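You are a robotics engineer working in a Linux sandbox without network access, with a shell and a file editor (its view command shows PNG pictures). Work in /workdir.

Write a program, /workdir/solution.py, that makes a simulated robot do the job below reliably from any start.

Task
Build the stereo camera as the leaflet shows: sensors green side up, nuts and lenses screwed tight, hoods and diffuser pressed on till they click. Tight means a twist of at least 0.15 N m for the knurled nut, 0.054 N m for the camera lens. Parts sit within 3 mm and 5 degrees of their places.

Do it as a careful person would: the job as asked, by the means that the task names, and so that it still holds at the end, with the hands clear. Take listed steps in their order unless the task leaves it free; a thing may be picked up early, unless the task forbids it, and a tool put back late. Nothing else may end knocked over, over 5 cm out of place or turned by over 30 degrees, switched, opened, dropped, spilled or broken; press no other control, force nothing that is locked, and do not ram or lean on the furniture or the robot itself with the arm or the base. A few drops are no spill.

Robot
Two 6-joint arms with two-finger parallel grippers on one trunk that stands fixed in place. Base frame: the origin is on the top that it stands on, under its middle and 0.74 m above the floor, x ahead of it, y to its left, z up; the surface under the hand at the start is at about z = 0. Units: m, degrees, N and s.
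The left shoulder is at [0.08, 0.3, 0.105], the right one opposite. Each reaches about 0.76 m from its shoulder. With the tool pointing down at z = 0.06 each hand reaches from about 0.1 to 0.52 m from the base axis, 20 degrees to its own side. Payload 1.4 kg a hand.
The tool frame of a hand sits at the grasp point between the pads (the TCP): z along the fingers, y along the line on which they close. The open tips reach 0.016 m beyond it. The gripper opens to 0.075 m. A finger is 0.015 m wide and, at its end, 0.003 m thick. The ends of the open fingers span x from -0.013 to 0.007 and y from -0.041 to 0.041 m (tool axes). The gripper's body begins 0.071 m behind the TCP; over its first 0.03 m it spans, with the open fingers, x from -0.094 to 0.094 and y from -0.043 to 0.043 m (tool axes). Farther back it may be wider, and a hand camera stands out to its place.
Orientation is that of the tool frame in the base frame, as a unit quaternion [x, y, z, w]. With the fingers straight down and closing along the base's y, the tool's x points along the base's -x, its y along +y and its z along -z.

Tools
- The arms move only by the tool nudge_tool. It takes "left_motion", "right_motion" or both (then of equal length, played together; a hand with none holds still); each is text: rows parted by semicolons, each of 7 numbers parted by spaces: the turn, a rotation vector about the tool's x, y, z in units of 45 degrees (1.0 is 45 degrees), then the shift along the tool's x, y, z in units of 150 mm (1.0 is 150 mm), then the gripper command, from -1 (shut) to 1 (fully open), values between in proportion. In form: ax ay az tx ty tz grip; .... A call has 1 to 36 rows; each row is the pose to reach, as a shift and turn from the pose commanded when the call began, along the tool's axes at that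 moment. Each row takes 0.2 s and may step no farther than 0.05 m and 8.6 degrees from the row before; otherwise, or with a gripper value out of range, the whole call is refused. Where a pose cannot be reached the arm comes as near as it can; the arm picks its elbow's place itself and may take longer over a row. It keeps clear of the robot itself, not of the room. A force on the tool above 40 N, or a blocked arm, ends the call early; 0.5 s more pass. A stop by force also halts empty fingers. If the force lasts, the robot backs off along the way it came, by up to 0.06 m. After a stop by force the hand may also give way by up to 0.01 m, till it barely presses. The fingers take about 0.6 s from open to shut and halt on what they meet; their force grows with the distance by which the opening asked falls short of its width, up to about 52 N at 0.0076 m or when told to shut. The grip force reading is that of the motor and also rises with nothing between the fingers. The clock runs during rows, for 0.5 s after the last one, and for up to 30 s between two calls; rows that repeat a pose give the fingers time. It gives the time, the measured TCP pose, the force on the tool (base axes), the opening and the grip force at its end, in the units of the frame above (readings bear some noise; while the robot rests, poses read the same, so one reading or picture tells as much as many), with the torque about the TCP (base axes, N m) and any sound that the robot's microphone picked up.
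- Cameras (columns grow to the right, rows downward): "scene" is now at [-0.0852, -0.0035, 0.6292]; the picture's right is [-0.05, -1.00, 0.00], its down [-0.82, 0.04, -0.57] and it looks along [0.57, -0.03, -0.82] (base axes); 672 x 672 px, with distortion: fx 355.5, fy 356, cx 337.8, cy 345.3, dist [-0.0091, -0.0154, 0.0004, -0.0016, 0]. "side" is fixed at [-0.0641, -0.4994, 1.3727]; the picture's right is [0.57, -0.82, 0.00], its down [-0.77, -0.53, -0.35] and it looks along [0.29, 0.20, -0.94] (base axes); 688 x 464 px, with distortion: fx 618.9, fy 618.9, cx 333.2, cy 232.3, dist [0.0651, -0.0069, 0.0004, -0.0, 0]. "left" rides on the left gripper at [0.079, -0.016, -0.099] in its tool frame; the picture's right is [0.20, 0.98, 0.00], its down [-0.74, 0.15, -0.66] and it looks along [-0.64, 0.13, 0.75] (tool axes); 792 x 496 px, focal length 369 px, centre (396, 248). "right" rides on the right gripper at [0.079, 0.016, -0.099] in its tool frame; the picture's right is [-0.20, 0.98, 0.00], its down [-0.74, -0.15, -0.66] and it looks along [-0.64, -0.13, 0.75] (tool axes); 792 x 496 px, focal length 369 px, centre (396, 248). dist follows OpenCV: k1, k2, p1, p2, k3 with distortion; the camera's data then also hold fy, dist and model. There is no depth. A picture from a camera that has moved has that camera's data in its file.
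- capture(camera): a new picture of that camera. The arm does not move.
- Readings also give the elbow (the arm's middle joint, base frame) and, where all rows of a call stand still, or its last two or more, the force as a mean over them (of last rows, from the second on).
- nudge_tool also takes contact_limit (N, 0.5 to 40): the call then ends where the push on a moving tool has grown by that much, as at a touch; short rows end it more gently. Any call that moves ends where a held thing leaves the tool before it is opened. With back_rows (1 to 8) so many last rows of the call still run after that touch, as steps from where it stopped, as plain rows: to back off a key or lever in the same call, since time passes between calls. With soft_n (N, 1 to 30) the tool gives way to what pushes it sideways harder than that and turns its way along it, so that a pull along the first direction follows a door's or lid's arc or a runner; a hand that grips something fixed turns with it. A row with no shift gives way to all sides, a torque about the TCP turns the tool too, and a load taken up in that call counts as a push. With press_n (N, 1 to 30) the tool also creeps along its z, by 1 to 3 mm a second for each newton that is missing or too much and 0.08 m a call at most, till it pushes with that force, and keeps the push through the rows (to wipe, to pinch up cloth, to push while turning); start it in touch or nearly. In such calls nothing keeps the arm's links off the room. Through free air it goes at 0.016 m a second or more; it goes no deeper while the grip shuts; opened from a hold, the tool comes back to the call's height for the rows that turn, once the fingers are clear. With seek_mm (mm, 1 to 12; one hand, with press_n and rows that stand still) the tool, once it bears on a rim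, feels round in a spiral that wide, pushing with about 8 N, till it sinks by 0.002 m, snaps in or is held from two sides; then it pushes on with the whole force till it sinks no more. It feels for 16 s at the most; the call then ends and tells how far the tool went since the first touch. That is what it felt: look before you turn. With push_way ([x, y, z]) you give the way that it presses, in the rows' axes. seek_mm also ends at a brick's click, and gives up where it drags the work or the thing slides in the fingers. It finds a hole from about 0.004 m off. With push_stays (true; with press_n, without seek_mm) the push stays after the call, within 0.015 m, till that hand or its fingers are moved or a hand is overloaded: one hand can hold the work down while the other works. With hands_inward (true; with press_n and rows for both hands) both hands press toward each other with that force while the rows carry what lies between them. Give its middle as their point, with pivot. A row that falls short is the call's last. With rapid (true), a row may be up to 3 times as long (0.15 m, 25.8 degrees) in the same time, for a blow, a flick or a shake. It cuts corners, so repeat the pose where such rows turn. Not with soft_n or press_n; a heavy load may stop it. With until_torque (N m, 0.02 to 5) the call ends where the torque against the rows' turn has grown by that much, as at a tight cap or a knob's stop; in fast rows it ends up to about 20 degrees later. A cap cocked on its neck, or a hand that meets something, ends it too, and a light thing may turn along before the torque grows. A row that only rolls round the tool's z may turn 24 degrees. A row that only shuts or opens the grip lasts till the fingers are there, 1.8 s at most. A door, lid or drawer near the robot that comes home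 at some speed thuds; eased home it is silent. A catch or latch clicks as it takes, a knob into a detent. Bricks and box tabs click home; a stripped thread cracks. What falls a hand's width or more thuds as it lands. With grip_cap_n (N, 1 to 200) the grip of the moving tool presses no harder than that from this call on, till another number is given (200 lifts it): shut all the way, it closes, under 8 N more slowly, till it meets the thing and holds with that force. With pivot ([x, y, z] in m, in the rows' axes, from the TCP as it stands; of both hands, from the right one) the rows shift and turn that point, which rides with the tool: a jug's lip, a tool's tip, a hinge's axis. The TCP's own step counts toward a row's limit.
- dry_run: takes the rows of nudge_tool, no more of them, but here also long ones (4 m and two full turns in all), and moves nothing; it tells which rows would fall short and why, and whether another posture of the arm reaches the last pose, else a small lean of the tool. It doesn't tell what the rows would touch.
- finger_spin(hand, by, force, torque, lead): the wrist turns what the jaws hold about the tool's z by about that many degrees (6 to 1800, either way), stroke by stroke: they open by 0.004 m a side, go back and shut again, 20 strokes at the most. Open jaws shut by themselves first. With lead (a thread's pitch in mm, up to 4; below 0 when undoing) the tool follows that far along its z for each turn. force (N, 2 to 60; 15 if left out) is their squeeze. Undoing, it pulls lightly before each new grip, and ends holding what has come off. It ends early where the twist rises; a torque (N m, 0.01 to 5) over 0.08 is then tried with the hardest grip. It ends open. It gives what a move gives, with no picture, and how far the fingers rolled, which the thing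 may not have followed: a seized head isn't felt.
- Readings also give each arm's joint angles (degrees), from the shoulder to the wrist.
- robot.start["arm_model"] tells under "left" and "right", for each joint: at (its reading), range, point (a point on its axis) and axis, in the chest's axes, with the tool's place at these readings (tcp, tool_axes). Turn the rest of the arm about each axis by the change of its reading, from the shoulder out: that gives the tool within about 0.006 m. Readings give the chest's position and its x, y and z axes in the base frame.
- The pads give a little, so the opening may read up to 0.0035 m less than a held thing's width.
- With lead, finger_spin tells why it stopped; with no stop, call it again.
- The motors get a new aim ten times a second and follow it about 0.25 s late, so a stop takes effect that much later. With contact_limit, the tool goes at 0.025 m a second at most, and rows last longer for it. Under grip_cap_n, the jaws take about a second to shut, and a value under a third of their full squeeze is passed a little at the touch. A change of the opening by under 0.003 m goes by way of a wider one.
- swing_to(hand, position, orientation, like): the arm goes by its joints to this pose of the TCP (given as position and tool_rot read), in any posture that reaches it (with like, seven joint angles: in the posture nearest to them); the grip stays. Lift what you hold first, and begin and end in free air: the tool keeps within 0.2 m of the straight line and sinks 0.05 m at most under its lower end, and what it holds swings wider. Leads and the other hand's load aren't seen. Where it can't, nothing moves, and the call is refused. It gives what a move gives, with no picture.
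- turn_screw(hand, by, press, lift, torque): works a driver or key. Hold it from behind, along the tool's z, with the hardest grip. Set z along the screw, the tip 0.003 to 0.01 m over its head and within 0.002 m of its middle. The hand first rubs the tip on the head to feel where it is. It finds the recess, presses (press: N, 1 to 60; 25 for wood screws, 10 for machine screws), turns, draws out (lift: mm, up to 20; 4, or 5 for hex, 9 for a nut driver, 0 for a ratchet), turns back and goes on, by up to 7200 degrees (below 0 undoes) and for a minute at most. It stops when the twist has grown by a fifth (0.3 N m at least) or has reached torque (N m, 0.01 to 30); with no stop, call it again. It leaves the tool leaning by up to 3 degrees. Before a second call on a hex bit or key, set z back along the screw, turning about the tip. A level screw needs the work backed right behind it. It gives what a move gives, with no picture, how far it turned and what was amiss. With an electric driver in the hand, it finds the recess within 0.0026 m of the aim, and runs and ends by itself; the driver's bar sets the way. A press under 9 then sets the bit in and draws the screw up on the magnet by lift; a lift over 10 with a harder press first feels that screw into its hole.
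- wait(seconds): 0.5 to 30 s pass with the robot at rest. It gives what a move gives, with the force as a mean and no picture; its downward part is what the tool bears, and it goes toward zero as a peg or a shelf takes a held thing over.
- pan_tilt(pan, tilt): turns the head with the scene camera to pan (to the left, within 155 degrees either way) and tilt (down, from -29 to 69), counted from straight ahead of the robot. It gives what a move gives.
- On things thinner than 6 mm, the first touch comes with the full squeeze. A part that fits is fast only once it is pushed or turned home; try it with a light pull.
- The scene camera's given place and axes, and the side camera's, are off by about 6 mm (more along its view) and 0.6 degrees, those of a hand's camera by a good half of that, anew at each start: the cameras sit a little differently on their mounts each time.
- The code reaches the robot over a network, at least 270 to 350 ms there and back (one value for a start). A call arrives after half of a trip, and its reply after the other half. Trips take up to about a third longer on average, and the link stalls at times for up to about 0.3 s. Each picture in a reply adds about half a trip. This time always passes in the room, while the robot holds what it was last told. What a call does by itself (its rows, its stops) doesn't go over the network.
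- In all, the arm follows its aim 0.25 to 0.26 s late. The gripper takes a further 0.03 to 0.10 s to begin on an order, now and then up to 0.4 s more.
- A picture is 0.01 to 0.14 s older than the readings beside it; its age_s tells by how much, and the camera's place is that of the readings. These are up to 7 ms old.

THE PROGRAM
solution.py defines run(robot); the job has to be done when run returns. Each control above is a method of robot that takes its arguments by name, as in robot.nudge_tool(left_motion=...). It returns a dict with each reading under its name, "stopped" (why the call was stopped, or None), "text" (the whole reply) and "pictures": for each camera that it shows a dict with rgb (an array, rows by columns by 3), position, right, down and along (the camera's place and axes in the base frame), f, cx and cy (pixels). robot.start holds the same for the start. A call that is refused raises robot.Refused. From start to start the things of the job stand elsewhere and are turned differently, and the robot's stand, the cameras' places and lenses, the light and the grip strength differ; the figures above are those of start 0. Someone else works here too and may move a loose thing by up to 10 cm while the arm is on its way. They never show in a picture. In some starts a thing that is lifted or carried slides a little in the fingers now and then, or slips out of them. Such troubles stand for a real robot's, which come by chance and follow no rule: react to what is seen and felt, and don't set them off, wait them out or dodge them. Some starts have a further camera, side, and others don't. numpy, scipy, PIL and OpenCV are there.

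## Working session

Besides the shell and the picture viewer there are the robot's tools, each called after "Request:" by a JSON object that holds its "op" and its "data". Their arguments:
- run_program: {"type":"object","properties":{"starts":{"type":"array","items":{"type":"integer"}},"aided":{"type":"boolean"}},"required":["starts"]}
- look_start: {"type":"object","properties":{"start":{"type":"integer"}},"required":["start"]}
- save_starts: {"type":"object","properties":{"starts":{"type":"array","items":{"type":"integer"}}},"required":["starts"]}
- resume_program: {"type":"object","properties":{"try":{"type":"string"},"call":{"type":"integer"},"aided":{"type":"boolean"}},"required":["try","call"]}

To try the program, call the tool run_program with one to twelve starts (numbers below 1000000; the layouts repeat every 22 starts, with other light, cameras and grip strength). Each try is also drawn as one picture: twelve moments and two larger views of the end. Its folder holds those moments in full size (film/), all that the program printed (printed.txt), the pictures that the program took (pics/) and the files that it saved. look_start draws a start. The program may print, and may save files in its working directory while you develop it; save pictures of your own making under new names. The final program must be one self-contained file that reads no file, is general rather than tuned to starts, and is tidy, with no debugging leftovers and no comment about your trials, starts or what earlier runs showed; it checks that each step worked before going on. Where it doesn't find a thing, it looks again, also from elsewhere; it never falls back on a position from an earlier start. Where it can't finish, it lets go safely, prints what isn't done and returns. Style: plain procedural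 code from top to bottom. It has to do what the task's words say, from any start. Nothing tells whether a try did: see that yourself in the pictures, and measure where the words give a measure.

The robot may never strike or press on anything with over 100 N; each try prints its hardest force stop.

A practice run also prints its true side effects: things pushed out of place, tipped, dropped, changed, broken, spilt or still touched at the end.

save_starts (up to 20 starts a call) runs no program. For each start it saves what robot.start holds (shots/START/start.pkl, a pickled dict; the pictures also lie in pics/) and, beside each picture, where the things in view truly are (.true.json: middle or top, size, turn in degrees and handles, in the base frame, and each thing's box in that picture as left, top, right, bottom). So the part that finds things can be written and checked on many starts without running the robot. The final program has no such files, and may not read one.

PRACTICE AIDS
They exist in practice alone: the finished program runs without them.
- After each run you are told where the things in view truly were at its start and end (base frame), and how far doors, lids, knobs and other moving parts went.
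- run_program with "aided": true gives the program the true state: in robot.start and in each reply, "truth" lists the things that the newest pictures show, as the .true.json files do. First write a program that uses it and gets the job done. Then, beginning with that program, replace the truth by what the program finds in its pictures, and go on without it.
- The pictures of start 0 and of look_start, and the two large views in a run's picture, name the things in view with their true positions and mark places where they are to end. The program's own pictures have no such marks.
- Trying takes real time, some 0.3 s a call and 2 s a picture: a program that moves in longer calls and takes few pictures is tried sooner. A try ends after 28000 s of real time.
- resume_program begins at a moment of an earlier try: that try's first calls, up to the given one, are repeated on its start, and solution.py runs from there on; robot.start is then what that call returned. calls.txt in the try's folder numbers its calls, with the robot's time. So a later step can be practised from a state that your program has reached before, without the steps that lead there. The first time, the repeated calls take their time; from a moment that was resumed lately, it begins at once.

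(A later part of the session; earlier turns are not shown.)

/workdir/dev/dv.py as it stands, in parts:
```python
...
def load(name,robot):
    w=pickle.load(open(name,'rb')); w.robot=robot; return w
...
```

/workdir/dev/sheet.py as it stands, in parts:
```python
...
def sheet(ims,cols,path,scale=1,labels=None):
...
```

```bash
cd /workdir; for f in dv x1 x5 x6 x7 x9 sh sheet truth build; do echo "#### $f"; cat dev/$f.py; done; ls shots/0 shots/0/pics; python -c "
import json;d=json.load(open('shots/0/pics/'+[f for f in __import__('os').listdir('shots/0/pics') if 'scene.true' in f][0]));print(json.dumps(d)[:3500])"
```

```text
#### dv
"""development helpers"""
import sys,pickle,copy,time,numpy as np,cv2
import core
from core import *
np.set_printoptions(precision=2,suppress=True,linewidth=190)
NAMES={'camera back plate':'back plate','sensor board':'sensor board','light filter':'light filter','lens holder':'lens holder','brass spacer':'spacer','blue projector':'projector','orange front plate':'front plate','knurled nut':'nut','camera lens':'lens','lens hood':'hood','diffuser':'diffuser'}
class Rec:
    def __init__(s,robot): s.r=robot; s.start=robot.start; s.Refused=robot.Refused; s.last=robot.start; s.truth=robot.start.get('truth'); s.n=0; s.log=[]; s.t=robot.start.get('time',0)
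    def __getattr__(s,k):
        f=getattr(s.r,k)
        def g(**kw):
            r=f(**kw); s.n+=1; s.last=r; s.t=r.get('time',s.t)
            if r.get('truth'): s.truth=r['truth']
            s.log.append((k,kw,dict(r)))
            extra={a:b for a,b in r.items() if a not in s.start and a not in('taken','stops so far') and 'allow a turn' not in a and a not in('truth','pictures') and 'mean force' not in a}
            if r.get('stopped') or extra: print('   !!',s.n,k,r.get('stopped'),{a:b for a,b in extra.items() if not a.startswith('stop')})
            return r
        return g
def tofile(): sys.stdout=open('out.txt','w',buffering=1)
def tlist(t): return t['things'] if isinstance(t,dict) else t
def tpose(t):
    k=KINDS[NAMES[t['name']]]; return k,pose(t['centre'][0]*1000,t['centre'][1]*1000,k.rest,t['yaw']*DEG)
def merge_truth(w,tr):
    for t in tlist(tr):
        if t['name'] not in NAMES: continue
        k,T=tpose(t)
        if not any(h.kind.name==k.name and length((h.spot.pose-T)[:2,3])<20 for h in w.things): w.things.append(Record(kind=k,spot=Record(pose=T),true=T))
def v6(T): v=untwist(T); return np.r_[v[:3],v[3:]/DEG]
def overlay(view,items,name,z=2,crop=None):
    im=cv2.resize(view.rgb,None,fx=z,fy=z,interpolation=cv2.INTER_CUBIC)
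    for i,(shape,T) in enumerate(items):
        for x,y in visible_edges(view,shape,T,items[:i]+items[i+1:])[1]: cv2.circle(im,(int((x+.5)*z),int((y+.5)*z)),1,[(255,0,255),(0,255,0),(255,255,0)][i%3],-1)
    if crop: im=im[crop[1]*z:crop[3]*z,crop[0]*z:crop[2]*z]
    cv2.imwrite(name+'.png',im[:,:,::-1])
def save(w,name):
    r=w.robot; w.robot=None; pickle.dump(w,open(name,'wb')); w.robot=r
def load(name,robot):
    w=pickle.load(open(name,'rb')); w.robot=robot; return w
def goj(w,a,T,**kw):
    q=joints_for(a.hand,reading_for(a,T)); assert slack(q)>0,(q/DEG)
    return play(w,a,by_joints(a.hand,joints_for(a.hand,a.command),q),**kw)
def refit(w,v,search=12):
    out=[]
    for h in sorted(w.things,key=lambda h:'plate' not in h.kind.name):
        if h.spot is None: continue
        px,d=project(v,h.spot.pose[None,:3,3]); big='plate' in h.kind.name
        if not big and (not in_picture(v,px)[0] or d[0]>450): continue
        if len(visible_edges(v,h.kind.shape,h.spot.pose)[0])<(100 if big else 15): continue
        sig=(10,10,5,2*DEG,2*DEG,4*DEG) if big else (10,10,1,.5*DEG,.5*DEG,4*DEG if h.kind.period else 1e-3)
        T,su,_=fit_shape(v,h.kind.shape,h.spot.pose,sig,search=search*(2 if big else 1),reaches=(8,6,4,3,2,2,1.5) if big else (4,3,2,1.5))
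        out.append(f'{h.kind.name[:6]} {su:.2f}')
        if su>0.5:
            add_sighting(w,v,h,T)
            if big: calibrate(w); refresh(v)
    if w.sightings: m=calibrate(w); refresh(v); print('  refit',out,'misfit',np.percentile(m,[50,90,100]))
#### x1
from dv import *
GR={'sensor board':(36,1.5),'light filter':(24,0.8),'lens holder':(21,10),'projector':(34,12),'spacer':(16,14),'front plate':(55.6,-3),'nut':(24,6),'lens':(28,19),'hood':(42.8,20),'diffuser':(24.2,3)}
SEAT={'sensor board':(60,8,24),'light filter':(60,16,24),'lens holder':(60,20,24),'projector':(0,8,12),'spacer':(108,8,54),'front plate':(0,37,54),'nut':(108,42,54),'lens':(60,37,44),'hood':(60,42,70),'diffuser':(0,42,54)}
def setup(robot):
    tofile(); R=Rec(robot); w=new_world(R); merge_truth(w,R.truth)
    for h,a in w.arms.items():
        s=SIDE[h]
        for i,(x,y,z,yaw,p) in enumerate([(300,200,150,-40,0),(330,80,150,-40,15),(300,150,130,-100,0),(380,150,130,10,10),(420,100,110,-90,0)]):
            goj(w,a,tool_down(x,y*s,z,yaw*s*DEG,p*DEG)); v=look(w,a); merge_truth(w,R.truth)
            if i==0: print('mount',calibrate_mount(a,v),(a.mount-a.given_mount)[:3,3]); refresh(v)
            refit(w,v,25 if i<2 else 12)
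        park(w,a)
    for h,a in w.arms.items(): print(h,a.error[:10]/DEG,a.error[10:13],a.error[13:]/DEG)
    for h in w.things: print(h.kind.name,h.spot.pose[:2,3],v6(inverse(h.true)@h.spot.pose))
    w.plate=[h for h in w.things if h.kind.name=='back plate'][0]; w.built=list(w.plate.kind.shape)
    return w
def up(w,a,z=100):
    T=tool_pose(a)
    if T[2,3]<z: glide(w,a,raised(T,z-T[2,3]))
def park(w,a): up(w,a); goj(w,a,tool_down(250,330*SIDE[a.hand],150,0))
def show(w,a,tag,goal):
    T=tool_pose(a); print(f'  {tag} n{w.robot.n} t{w.robot.t:.0f} tip off',apply(T,(0,0,TIP))-apply(goal,(0,0,TIP)),v6(T@inverse(goal))[3:],'cmd-read',(a.command-a.reading)[:3,3],'F',a.force,'open',a.opening)
def pick(w,a,h,yaw,cap=200,width=None):
    wd,tip=GR[h.kind.name]; wd=width or wd; rel=tool_down(0,0,tip+TIP,yaw)
    up(w,a); goj(w,a,raised(h.spot.pose@rel,100-rel[2,3]-h.kind.rest),opening=min(75,wd+22)); v=look(w,a); refit(w,v)
    glide(w,a,raised(h.spot.pose@rel,h.kind.height-tip+8)); v=look(w,a)
    T,su,_=fit_shape(v,h.kind.shape,h.spot.pose,(5,5,.5,.3*DEG,.3*DEG,3*DEG if h.kind.period else 1e-3),search=10); print(' close',h.kind.name,su,v6(inverse(h.spot.pose)@T))
    T=pose(*T[:2,3],h.kind.rest,yaw_of(T)); g=T@rel
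    shift(w,a,raised(g,3)); settle(w,a,g,within=0.7); show(w,a,'at grasp',g)
    set_opening(w,a,0,grip_cap_n=cap); show(w,a,'shut',g)
    a.inhand=inverse(tool_pose(a))@T; a.held=h; h.spot=None
    v=look(w,a); U,su,_=fit_shape(v,h.kind.shape,T,(2,2,.5,DEG,DEG,3*DEG if h.kind.period else 1e-3),search=6); print(' gripped',su,v6(inverse(T)@U)); a.inhand=inverse(v.tool)@U
    overlay(v,[(h.kind.shape,U)],f'g{w.robot.n}',crop=(200,50,600,330))
    up(w,a)
def measure(w,a,tag='',search=10):
    h=a.held; v=look(w,a); P=w.plate.spot.pose; U0=v.tool@a.inhand
    U,su,cov=fit_shape(v,h.kind.shape,U0,(1,1,.7,DEG,DEG,2*DEG if h.kind.period else 1e-3),search=6)
    Q,sp,cp=fit_shape(v,w.built,P,(4,4,1.5,.5*DEG,.5*DEG,1.5*DEG),[(h.kind.shape,U)],search=search)
    print(f'  {tag} n{w.robot.n} held {su:.2f}',v6(inverse(U0)@U),np.sqrt(np.diag(cov))[:3],f'plate {sp:.2f}',v6(inverse(P)@Q),' rel',v6(inverse(Q)@U))
    overlay(v,[(w.built,Q),(h.kind.shape,U)],f'm{w.robot.n}')
    return Q,inverse(v.tool)@U
def hover(w,a,side,flip,gap=4):
    h=a.held; x,z,top=SEAT[h.kind.name]; S=pose(side*x,0,z,flip); lift=top-z+gap
    g=w.plate.spot.pose@raised(S,lift)@inverse(a.inhand)
    goj(w,a,raised(g,max(20,100-g[2,3]))); glide(w,a,raised(g,3))
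    for i in range(2):
        Q,ih=measure(w,a,'hover'); a.inhand=ih; g=Q@raised(S,lift)@inverse(ih); n=w.robot.n; ok=settle(w,a,g); show(w,a,f'settled {ok} {w.robot.n-n}',g)
    return Q,S,g,lift
def release(w,a,side,S):
    h=a.held; set_opening(w,a,min(75,a.opening+14)); up(w,a); a.held=None
    w.built+=shifted(h.kind.shape,S[0,3],S[2,3])
def put(w,a,side,flip):
    Q,S,g,lift=hover(w,a,side,flip)
    for d in (3,6,9,lift-3,lift+1) if lift>12 else (3,6,lift+1):
        shift(w,a,raised(g,-d),step=4); show(w,a,f'down {d}',raised(g,-d))
    measure(w,a,'seated',0); release(w,a,side,S)
def options(w,h,side,yaws):
    out=[]; x,z,top=SEAT[h.kind.name]; wd,tip=GR[h.kind.name]
    for hand,a in w.arms.items():
        for yaw in yaws:
            for flip in (np.arange(0,360,(h.kind.period or 15*DEG)/DEG)*DEG):
                rel=tool_down(0,0,tip+TIP,yaw*DEG); A=h.spot.pose@rel; B=w.plate.spot.pose@pose(side*x,0,z,flip)@rel
                qs=[joints_for(hand,raised(T,102-T[2,3])) for T in (A,B)]
                out.append((min(slack(np.array(qs)),12*DEG)-.05*sum(abs(np.nan_to_num(q[5])) for q in qs),hand,yaw*DEG,flip))
    return max(out)
def do(w,name,side,yaws,fn=put,**kw):
    c=[(options(w,h,side,yaws),h) for h in w.things if h.kind.name==name and h.spot]; (s,hand,yaw,flip),h=max(c,key=lambda e:e[0]); a=w.arms[hand]
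    print('==',name,side,hand,s/DEG,yaw/DEG,flip/DEG,'n',w.robot.n)
    o=w.arms['left' if hand=='right' else 'right']
    if abs(o.reading[1,3])<300 or o.reading[0,3]>280: park(w,o)
    pick(w,a,h,yaw,**kw); fn(w,a,side,flip); save(w,f'w{w.robot.n}.pkl')
def run(robot):
    w=setup(robot); save(w,f'w{w.robot.n}.pkl')
    try:
        do(w,'sensor board',1,(0,180)); do(w,'sensor board',-1,(0,180))
        do(w,'light filter',1,(90,-90),width=40); do(w,'light filter',-1,(0,180))
    finally: pickle.dump(w.robot.log,open('log.pkl','wb'))
#### x5
import x1
from x1 import *
from x4 import partoff
def up(w,a,z=105):
    T=tool_pose(a)
    if T[2,3]<z: play(w,a,[reading_for(a,within_reach(a,U)) for U in straight(T,raised(T,z-T[2,3]),8)])
def goj2(w,a,T,**kw): return goj(w,a,within_reach(a,T),**kw)
x1.up=up; x1.goj=goj2
def options(w,h,side,yaws):
    out=[]; x,z,top=SEAT[h.kind.name]; wd,tip=GR[h.kind.name]
    for hand,a in w.arms.items():
        for yaw in yaws:
            for flip in (np.arange(0,360,(h.kind.period or 15*DEG)/DEG)*DEG):
                rel=tool_down(0,0,tip+TIP,yaw*DEG); A=raised(h.spot.pose@rel,h.kind.height-tip+8); B=w.plate.spot.pose@pose(side*x,0,top+7,flip)@rel
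                qs=[joints_for(hand,reading_for(a,T)) for T in (A,B)]
                out.append((min(slack(np.array(qs)),6*DEG)-.05*sum(abs(np.nan_to_num(q[5])) for q in qs),hand,yaw*DEG,flip))
    return max(out)
x1.options=options
def hover(w,a,side,flip,gap=3):
    h=a.held; x,z,top=SEAT[h.kind.name]; S=pose(side*x,0,z,flip); lift=top-z+gap
    g=w.plate.spot.pose@raised(S,lift)@inverse(a.inhand)
    goj2(w,a,raised(g,max(20,105-g[2,3]))); glide(w,a,raised(g,4))
    for i in range(2):
        Q,ih=measure(w,a,'hover'); a.inhand=ih; g=Q@raised(S,lift)@inverse(ih); glide(w,a,raised(g,1-i),step=1.5); show(w,a,'hov',g)
    return Q,S,g,lift
def put(w,a,side,flip):
    Q,S,g,lift=hover(w,a,side,flip); d=min(9,lift+2)
    glide(w,a,raised(g,-d),step=1); o=partoff(a,raised(g,-3)); print('  entered',o,a.force)
    if o[2]>-2: play(w,a,[a.command]*2,press_n=3,seek_mm=4)
    else: glide(w,a,raised(g,-lift-2),step=5)
    print('  seat',partoff(a,raised(g,-lift)),a.force); measure(w,a,'seated',0); release(w,a,side,S)
def run(robot):
    tofile(); R=Rec(robot); R.n=136; w=load('/workdir/runs/008_start13/w136.pkl',R)
    for e in w.plate.kind.shape+w.built[:len(w.plate.kind.shape)]: pass
    try:
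        do(w,'spacer',-1,range(0,360,30),put); do(w,'spacer',1,range(0,360,30),put); do(w,'front plate',0,(0,180),put)
    finally: pickle.dump(w.robot.log,open('log.pkl','wb'))
#### x6
from x5 import *
def resync(w,a):
    T=a.reading; note(w,w.robot.swing_to(hand=a.hand,position=list(T[:3,3]/1000),orientation=list(Rotation.from_matrix(T[:3,:3]).as_quat()))); a.command=T; print('  resync',v6(inverse(T)@a.reading),w.robot.t)
def kick(w,a,g,n=3):
    for i in range(n):
        G=reading_for(a,g); e=untwist(inverse(a.reading)@G); o=apply(a.reading,(0,0,TIP))-apply(G,(0,0,TIP)); print('   kick',o)
        if length(o[:2])<.6: break
        play(w,a,[G@twist(e*(1+.4*i))]*2+[G])
def putfront(w,a,side,flip):
    S=pose(0,0,37,flip); g=w.plate.spot.pose@raised(S,22)@inverse(a.inhand)
    goj2(w,a,raised(g,30)@pose(y=-50)); print('sag',(a.reading-a.command)[:3,3]); glide(w,a,raised(g,12)@pose(y=-50),step=6); print('sag',(a.reading-a.command)[:3,3]); a.command=raised(a.command,a.reading[2,3]-a.command[2,3])
    Q,a.inhand=measure(w,a,'aside'); g=Q@S@inverse(a.inhand)
    glide(w,a,raised(g,30),step=8); glide(w,a,raised(g,22),step=1.5); kick(w,a,raised(g,22))
    for z,st in ((19,1),(12,1),(4,1),(-3,1)):
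        glide(w,a,raised(g,z),step=st); o=v6(inverse(Q@S)@tool_pose(a)@a.inhand); print('  z',z,o,a.force)
        if o[2]>z+5: play(w,a,[a.command]*2,press_n=3,seek_mm=3); print('  seek',v6(inverse(Q@S)@tool_pose(a)@a.inhand),a.force)
    measure(w,a,'seated',0); release(w,a,side,S); resync(w,a)
def state(w,a,Q,S,tag):
    o=v6(inverse(Q@S)@tool_pose(a)@a.inhand); print(f'  {tag} n{w.robot.n} t{w.robot.t:.0f}',o,'F',a.force,'M',w.robot.last.get(a.hand+'_wrist_torque'),'open',a.opening,'q6',joints_for(a.hand,a.reading)[5]/DEG)
def tr(w,name):
    look(w,w.head); print('   truth',[(t['name'],t['centre'],t['yaw'],t['tilt']) for t in tlist(w.robot.truth) if (name in t['name'] and t['centre'][2]>.03) or 'back' in t['name']])
def putnut(w,a,side,flip):
    Q,S,g,lift=hover(w,a,side,flip)
    kick(w,a,g); glide(w,a,raised(g,-9),step=1); state(w,a,Q,S,'entered'); tr(w,'nut'); w.Q,w.S=Q,S; save(w,f'w{w.robot.n}.pkl')
    for i in range(3):
        r=note(w,w.robot.finger_spin(hand=a.hand,by=360,lead=1.0)); state(w,a,Q,S,'spin'); print({k:v for k,v in r.items() if k not in w.robot.start and k!='truth'}); tr(w,'nut')
def run(robot):
    tofile(); R=Rec(robot); R.n=181; w=load('/workdir/runs/011_start13/w181.pkl',R)
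    try:
        do(w,'front plate',0,(0,180),putfront); tr(w,'front'); save(w,f'w{w.robot.n}.pkl')
        do(w,'nut',-1,range(0,360,30),putnut)
    finally: pickle.dump(w.robot.log,open('log.pkl','wb'))
#### x7
from x6 import *
def spinrows(T,a0,a1,step):
    n=int(np.ceil(abs(a1-a0)/step)); return [T@pose(yaw=(a0+(a1-a0)*k/n)*DEG) for k in range(1,n+1)]
def arc(w,a,T,a0,a1,step,**kw):
    return play(w,a,[reading_for(a,U) for U in spinrows(T,a0,a1,step)],**kw)
def nutz(w,a,Q,S,kind='nut'):
    v=look(w,a); k=KINDS[kind]; Q2,sp,_=fit_shape(v,w.built,Q,(4,4,1,.4*DEG,.4*DEG,2*DEG),[(k.shape,Q@raised(S,5))],search=10)
    U,su,_=max([fit_shape(v,k.shape,Q2@raised(S,z),(.2,.2,3,.3*DEG,.3*DEG,1e-3)) for z in (-4,-2,0,2,4,6,8)],key=lambda f:f[1]); print(f'     seen {sp:.2f} plate',v6(inverse(Q)@Q2),f'{su:.2f} part',v6(inverse(Q2@S)@U)[:3]); return Q2
def run(robot):
    tofile(); R=Rec(robot); R.n=233; w=load('/workdir/runs/014_start13/w233.pkl',R); a=w.arms['left']; Q,S=w.Q,w.S
    try:
        g=Q@S@inverse(a.inhand)
        glide(w,a,raised(g,-1),step=1); state(w,a,Q,S,'pushed'); nutz(w,a,Q,S); tr(w,'nut')
        z=3
        T=raised(g,z); q6=joints_for('left',a.command)[5]/DEG; print('q6',q6)
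        glide(w,a,T); arc(w,a,T,0,90,8); state(w,a,Q,S,'first'); Q=nutz(w,a,Q,S); tr(w,'nut')
        for i in range(8):
            set_opening(w,a,36); T=Q@raised(S,z)@inverse(a.inhand); glide(w,a,T@pose(yaw=90*DEG)); arc(w,a,T,90,-90,8); state(w,a,Q,S,'back'); set_opening(w,a,0,grip_cap_n=20); state(w,a,Q,S,'shut')
            for b in (-90,0):
                r=arc(w,a,T,b,b+90,8,until_torque=0.2); state(w,a,Q,S,'stroke')
                if r['cut']: break
            Q=nutz(w,a,Q,S); tr(w,'nut'); z=max(0,z-.4)
            if r['cut']: break
        w.Q=Q; save(w,f'w{R.n}.pkl')
    finally: pickle.dump(w.robot.log,open('log.pkl','wb'))
#### x9
from x8 import *
def putlens(w,a,side,flip):
    R=w.robot; Q,S,g,lift=hover(w,a,side,flip); kick(w,a,g)
    glide(w,a,raised(g,-9),step=1); state(w,a,Q,S,'entered'); tr(w,'lens'); glide(w,a,raised(g,-13),step=1); state(w,a,Q,S,'pushed'); Q=nutz(w,a,Q,S,'lens'); tr(w,'lens')
    w.Q,w.S=Q,S; save(w,f'w{R.n}.pkl')
    z=v6(inverse(Q@S)@tool_pose(a)@a.inhand)[2]; T=Q@raised(S,z-2)@inverse(a.inhand)
    glide(w,a,T); q6=joints_for(a.hand,a.command)[5]/DEG; lo,hi=(q6-90)*1.09,(q6+85)*1.09; at=0
    for i in range(20):
        r=fast(w,a,at,hi,15,until_torque=0.08); state(w,a,Q,S,'stroke'); Q=nutz(w,a,Q,S,'lens'); tr(w,'camera lens')
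        if r['cut']: break
        z-=.2; set_opening(w,a,40); T=Q@raised(S,z)@inverse(a.inhand); fast(w,a,hi,lo); glide(w,a,T@pose(yaw=lo*DEG)); set_opening(w,a,0,grip_cap_n=30); at=lo
    w.Q=Q; save(w,f'w{R.n}.pkl')
    for b in range(8):
        play(w,a,spinrows(a.command,0,5,5)*3); state(w,a,Q,S,f'tight'); print('       ',[(t['yaw']) for t in tlist(R.truth) if ('camera lens' in t['name'] and t['centre'][2]>.03) or 'back' in t['name']])
def run(robot):
    tofile(); R=Rec(robot); R.n=335; w=load('/workdir/runs/016_start13/w336.pkl',R); a=w.arms['left']; a.grip=36/37.5-1
    try:
        up(w,a); a.held=None; w.built+=shifted(KINDS['nut'].shape,-108,42); resync(w,a)
        w.plate.spot=Record(pose=w.Q)
        do(w,'lens',1,range(0,360,30),putlens)
    finally: pickle.dump(w.robot.log,open('log.pkl','wb'))
#### sh
import sys,cv2
from sheet import sheet
d=sys.argv[1]; cols=int(sys.argv[2]); sc=float(sys.argv[3]); fs=sys.argv[4:]
ims=[cv2.imread(f'{d}/{f}')[:,:,::-1] for f in fs]
ims=[i[60:760,380:1200] if i.shape[1]==1584 else i for i in ims]
sheet(ims,cols,'/workdir/view/a.png',sc,fs)
#### sheet
import cv2,numpy as np
def sheet(ims,cols,path,scale=1,labels=None):
    ims=[cv2.resize(np.ascontiguousarray(i),None,fx=scale,fy=scale,interpolation=cv2.INTER_CUBIC if scale>1 else cv2.INTER_AREA) for i in ims]
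    H=max(i.shape[0] for i in ims); W=max(i.shape[1] for i in ims)
    rows=(len(ims)+cols-1)//cols; out=np.zeros((rows*H,cols*W,3),np.uint8)
    for k,i in enumerate(ims):
        if i.ndim==2: i=np.dstack([i]*3)
        y,x=k//cols*H,k%cols*W; out[y:y+i.shape[0],x:x+i.shape[1]]=i
        cv2.putText(out,str(labels[k] if labels else k),(x+4,y+16),0,.55,(255,255,0),1,cv2.LINE_AA)
    cv2.imwrite(path,out[:,:,::-1])
#### truth
import json,glob,pickle,numpy as np
def things(s):
    out={}
    for f in glob.glob(f'/workdir/shots/{s}/pics/*.true.json'):
        for t in json.load(open(f))['things']:
            out[(t['name'],tuple(t['centre']))]=t
    return list(out.values())
if __name__=='__main__':
  for s in range(0,26):
    T=things(s); d=pickle.load(open(f'/workdir/shots/{s}/start.pkl','rb'))
    bp=[t for t in T if t['name']=='camera back plate'][0]
    fp=[t for t in T if t['name']=='orange front plate'][0]
    print(s,len(T),'back',bp['centre'][:2],bp['yaw'],'front',fp['centre'][:2],fp['yaw'],'side' in d['pictures'],d['left_position'],d['right_position'],d['head pan, tilt'])
  names={}
  for s in range(40):
    for t in things(s): names.setdefault(t['name'],set()).add((tuple(t['size']),tuple(t['foot_top_z']),t['tilt']))
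  for k,v in names.items(): print(k,v)
#### build
import glob,sys
src=''.join(open(f).read() for f in sorted(glob.glob('/workdir/src/*.py')))
open('/workdir/dev/core.py','w').write(src)
if len(sys.argv)>1: open('/workdir/solution.py','w').write(src)
shots/0:
pics
start.pkl

shots/0/pics:
000_left.json
000_left.png
000_left.true.json
000_right.json
000_right.png
000_right.true.json
000_scene.json
000_scene.png
000_scene.true.json
000_side.json
000_side.png
000_side.true.json
{"time_s": 0.0, "things": [{"name": "camera back plate", "centre": [0.351, -0.063, 0.027], "size": [0.252, 0.056, 0.054], "yaw": 132.0, "tilt": 0, "foot_top_z": [0.0, 0.054], "box": [300, 303, 400, 391]}, {"name": "sensor board", "centre": [0.193, -0.148, 0.004], "size": [0.04, 0.036, 0.008], "yaw": 102.0, "tilt": 0, "foot_top_z": [0.0, 0.008], "box": [390, 402, 417, 425]}, {"name": "light filter", "centre": [0.185, 0.187, 0.016], "size": [0.04, 0.024, 0.004], "yaw": -26.0, "tilt": 0, "foot_top_z": [0.014, 0.018], "box": [210, 410, 234, 434]}, {"name": "lens holder", "centre": [0.066, 0.143, 0.012], "size": [0.04, 0.021, 0.024], "yaw": -147.0, "tilt": 0, "foot_top_z": [0.0, 0.024], "box": [232, 478, 251, 503]}, {"name": "brass spacer", "centre": [0.138, -0.166, 0.015], "size": [0.016, 0.016, 0.029], "yaw": 133.0, "tilt": 0, "foot_top_z": [0.0, 0.029], "box": [413, 432, 425, 446]}, {"name": "sensor board", "centre": [0.331, 0.174, 0.004], "size": [0.04, 0.036, 0.008], "yaw": 141.0, "tilt": 0, "foot_top_z": [0.0, 0.008], "box": [227, 346, 253, 370]}, {"name": "light filter", "centre": [0.251, 0.155, 0.016], "size": [0.04, 0.024, 0.004], "yaw": -26.0, "tilt": 0, "foot_top_z": [0.014, 0.018], "box": [233, 378, 255, 399]}, {"name": "lens holder", "centre": [0.201, -0.031, 0.012], "size": [0.04, 0.021, 0.024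], "yaw": 110.0, "tilt": 0, "foot_top_z": [0.0, 0.024], "box": [330, 402, 353, 419]}, {"name": "brass spacer", "centre": [0.433, -0.031, 0.015], "size": [0.016, 0.016, 0.029], "yaw": -70.0, "tilt": 0, "foot_top_z": [0.0, 0.029], "box": [332, 307, 340, 320]}, {"name": "blue projector", "centre": [0.417, 0.07, 0.023], "size": [0.034, 0.034, 0.046], "yaw": 68.0, "tilt": 0, "foot_top_z": [0.0, 0.046], "box": [280, 308, 302, 331]}, {"name": "orange front plate", "centre": [0.316, -0.155, 0.019], "size": [0.252, 0.056, 0.009], "yaw": -50.0, "tilt": 0, "foot_top_z": [0.014, 0.023], "box": [345, 315, 447, 402]}, {"name": "knurled nut", "centre": [0.565, -0.079, 0.008], "size": [0.024, 0.024, 0.015], "yaw": -174.0, "tilt": 0, "foot_top_z": [0.0, 0.015], "box": [349, 268, 358, 278]}, {"name": "camera lens", "centre": [0.591, -0.467, 0.017], "size": [0.028, 0.028, 0.033], "yaw": -57.0, "tilt": 0, "foot_top_z": [0.0, 0.033]}, {"name": "lens hood", "centre": [0.489, -0.33, 0.018], "size": [0.043, 0.043, 0.036], "yaw": -67.0, "tilt": 0, "foot_top_z": [0.0, 0.036], "box": [451, 278, 474, 303]}, {"name": "knurled nut", "centre": [0.381, -0.327, 0.008], "size": [0.024, 0.024, 0.015], "yaw": 139.0, "tilt": 0, "foot_top_z": [0.0, 0.015], "box": [466, 323, 478, 335]}, {"name": "camera lens", "centre": [0.534, -0.18, 0.017], "size": [0.028, 0.028, 0.033], "yaw": 114.0, "tilt": 0, "foot_top_z": [0.0, 0.033], "box": [390, 270, 403, 287]}]}
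```

View /workdir/start0/pics/000_scene.png

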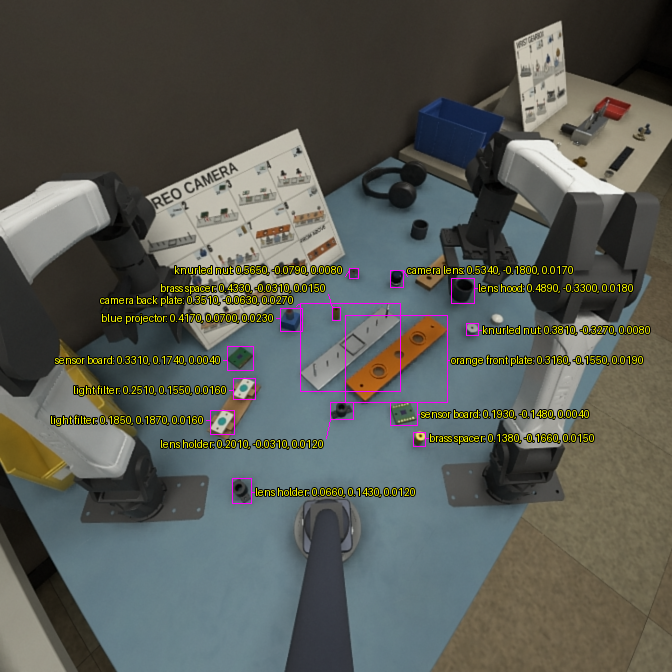

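```bash
cd /workdir/dev; python truth.py | cut -c1-220; python - <<'E'
import cv2
from sheet import sheet
for k,r in enumerate([range(0,6),range(6,12),range(12,18),range(18,24)]):
    sheet([cv2.imread(f'/workdir/shots/{s}/pics/000_scene.png')[60:620,:,::-1] for s in r],3,f'/workdir/view/L{k}.png',1,list(r))
E
```

```text
0 16 back [0.351, -0.063] 132.0 front [0.316, -0.155] -50.0 True [0.3071, 0.2968, 0.1183] [0.397, -0.2968, 0.1218] [-2.7, 55.5]
1 16 back [0.35, 0.262] -90.0 front [0.264, 0.219] -84.0 True [0.188, 0.6283, 0.1188] [0.394, -0.297, 0.125] [22.0, 52.2]
2 16 back [0.341, 0.253] -87.0 front [0.239, 0.215] -91.0 True [0.3987, 0.2965, 0.1161] [0.3955, -0.2963, 0.1228] [20.2, 65.2]
3 16 back [0.334, 0.262] -90.0 front [0.236, 0.212] -95.0 True [0.1895, 0.6271, 0.1162] [0.3968, -0.2965, 0.122] [19.8, 53.6]
4 16 back [0.38, -0.124] -40.0 front [0.301, -0.166] -45.0 True [0.396, 0.2968, 0.1165] [0.3967, -0.2965, 0.122] [-11.9, 57.3]
5 16 back [0.357, -0.112] -48.0 front [0.301, -0.166] -45.0 True [0.3968, 0.297, 0.1226] [0.3942, -0.2966, 0.1255] [-6.2, 61.3]
6 16 back [0.445, -0.163] -45.0 front [0.359, -0.22] -46.0 True [0.3957, 0.2967, 0.1295] [0.3969, -0.2965, 0.1242] [-21.1, 53.9]
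7 16 back [0.33, -0.231] -92.0 front [0.237, -0.19] -85.0 True [0.3969, 0.2963, 0.119] [0.3969, -0.297, 0.122] [-22.4, 55.9]
8 16 back [0.395, 0.019] 179.0 front [0.38, -0.055] 0.0 True [0.3854, 0.221, 0.1385] [0.3969, -0.2966, 0.1218] [-2.2, 61.7]
9 16 back [0.453, -0.009] -5.0 front [0.43, -0.105] 0.0 True [0.2976, 0.2431, 0.13] [0.3973, -0.2969, 0.1254] [2.5, 54.7]
10 16 back [0.327, -0.248] -91.0 front [0.201, -0.238] -96.0 True [0.3963, 0.2964, 0.116] [0.3966, -0.2968, 0.1216] [-27.5, 49.1]
11 16 back [0.334, 0.259] -96.0 front [0.242, 0.213] -91.0 True [0.3977, 0.2968, 0.1048] [0.3959, -0.2966, 0.1221] [26.1, 55.5]
12 16 back [0.337, -0.09] -43.0 front [0.291, -0.178] -40.0 True [0.3047, 0.2968, 0.1202] [0.3955, -0.2971, 0.1226] [-11.8, 55.3]
13 16 back [0.376, 0.136] -93.0 front [0.276, 0.133] -87.0 True [0.3952, 0.2962, 0.1169] [0.3964, -0.2965, 0.1216] [9.2, 54.7]
14 16 back [0.314, 0.055] -134.0 front [0.27, 0.124] -136.0 True [0.397, 0.2968, 0.1067] [0.2974, -0.2433, 0.1274] [9.6, 60.1]
15 16 back [0.347, 0.211] -84.0 front [0.245, 0.22] -90.0 True [0.3984, 0.2963, 0.1167] [0.3961, -0.2965, 0.1222] [19.1, 59.8]
16 16 back [0.312, 0.277] -93.0 front [0.193, 0.23] -97.0 True [0.1584, 0.5367, 0.1247] [0.398, -0.2967, 0.1214] [27.3, 55.7]
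17 16 back [0.355, -0.085] -46.0 front [0.268, -0.121] -39.0 True [0.3968, 0.2965, 0.1183] [0.3926, -0.2966, 0.1242] [-6.2, 59.8]
18 16 back [0.335, 0.114] -90.0 front [0.253, 0.111] -92.0 True [0.3962, 0.2969, 0.1171] [0.3966, -0.2965, 0.1221] [9.0, 62.3]
19 16 back [0.389, -0.137] -50.0 front [0.301, -0.166] -45.0 True [0.3051, 0.2963, 0.1257] [0.3973, -0.2969, 0.1221] [-4.5, 53.0]
20 16 back [0.332, -0.224] -84.0 front [0.23, -0.22] -92.0 True [0.3959, 0.2966, 0.1169] [0.3971, -0.2971, 0.1219] [-24.4, 62.2]
21 16 back [0.346, 0.257] -93.0 front [0.245, 0.231] -90.0 True [0.1897, 0.627, 0.1161] [0.3969, -0.2969, 0.1223] [23.1, 54.8]
22 16 back [0.351, -0.063] 132.0 front [0.316, -0.155] -50.0 True [0.307, 0.2969, 0.1185] [0.3972, -0.2969, 0.122] [-15.5, 53.8]
23 16 back [0.35, 0.262] -90.0 front [0.264, 0.219] -84.0 True [0.1882, 0.6284, 0.1187] [0.3936, -0.2969, 0.1248] [18.2, 50.3]
24 16 back [0.341, 0.253] -87.0 front [0.239, 0.215] -91.0 True [0.3988, 0.2966, 0.1162] [0.3953, -0.2965, 0.1228] [23.1, 57.8]
25 16 back [0.334, 0.262] -90.0 front [0.236, 0.212] -95.0 True [0.1894, 0.6271, 0.1166] [0.3968, -0.2967, 0.1222] [20.6, 56.4]
camera back plate {((0.252, 0.056, 0.054), (0.0, 0.054), 0)}
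sensor board {((0.04, 0.036, 0.008), (0.0, 0.008), 0)}
light filter {((0.04, 0.024, 0.004), (0.014, 0.018), 0)}
lens holder {((0.04, 0.021, 0.024), (0.0, 0.024), 0)}
brass spacer {((0.016, 0.016, 0.029), (0.0, 0.029), 0)}
blue projector {((0.034, 0.034, 0.046), (0.0, 0.046), 0)}
orange front plate {((0.252, 0.056, 0.009), (0.014, 0.023), 0)}
knurled nut {((0.024, 0.024, 0.015), (0.0, 0.015), 0)}
camera lens {((0.028, 0.028, 0.033), (0.0, 0.033), 0)}
lens hood {((0.043, 0.043, 0.036), (0.0, 0.036), 0)}
```

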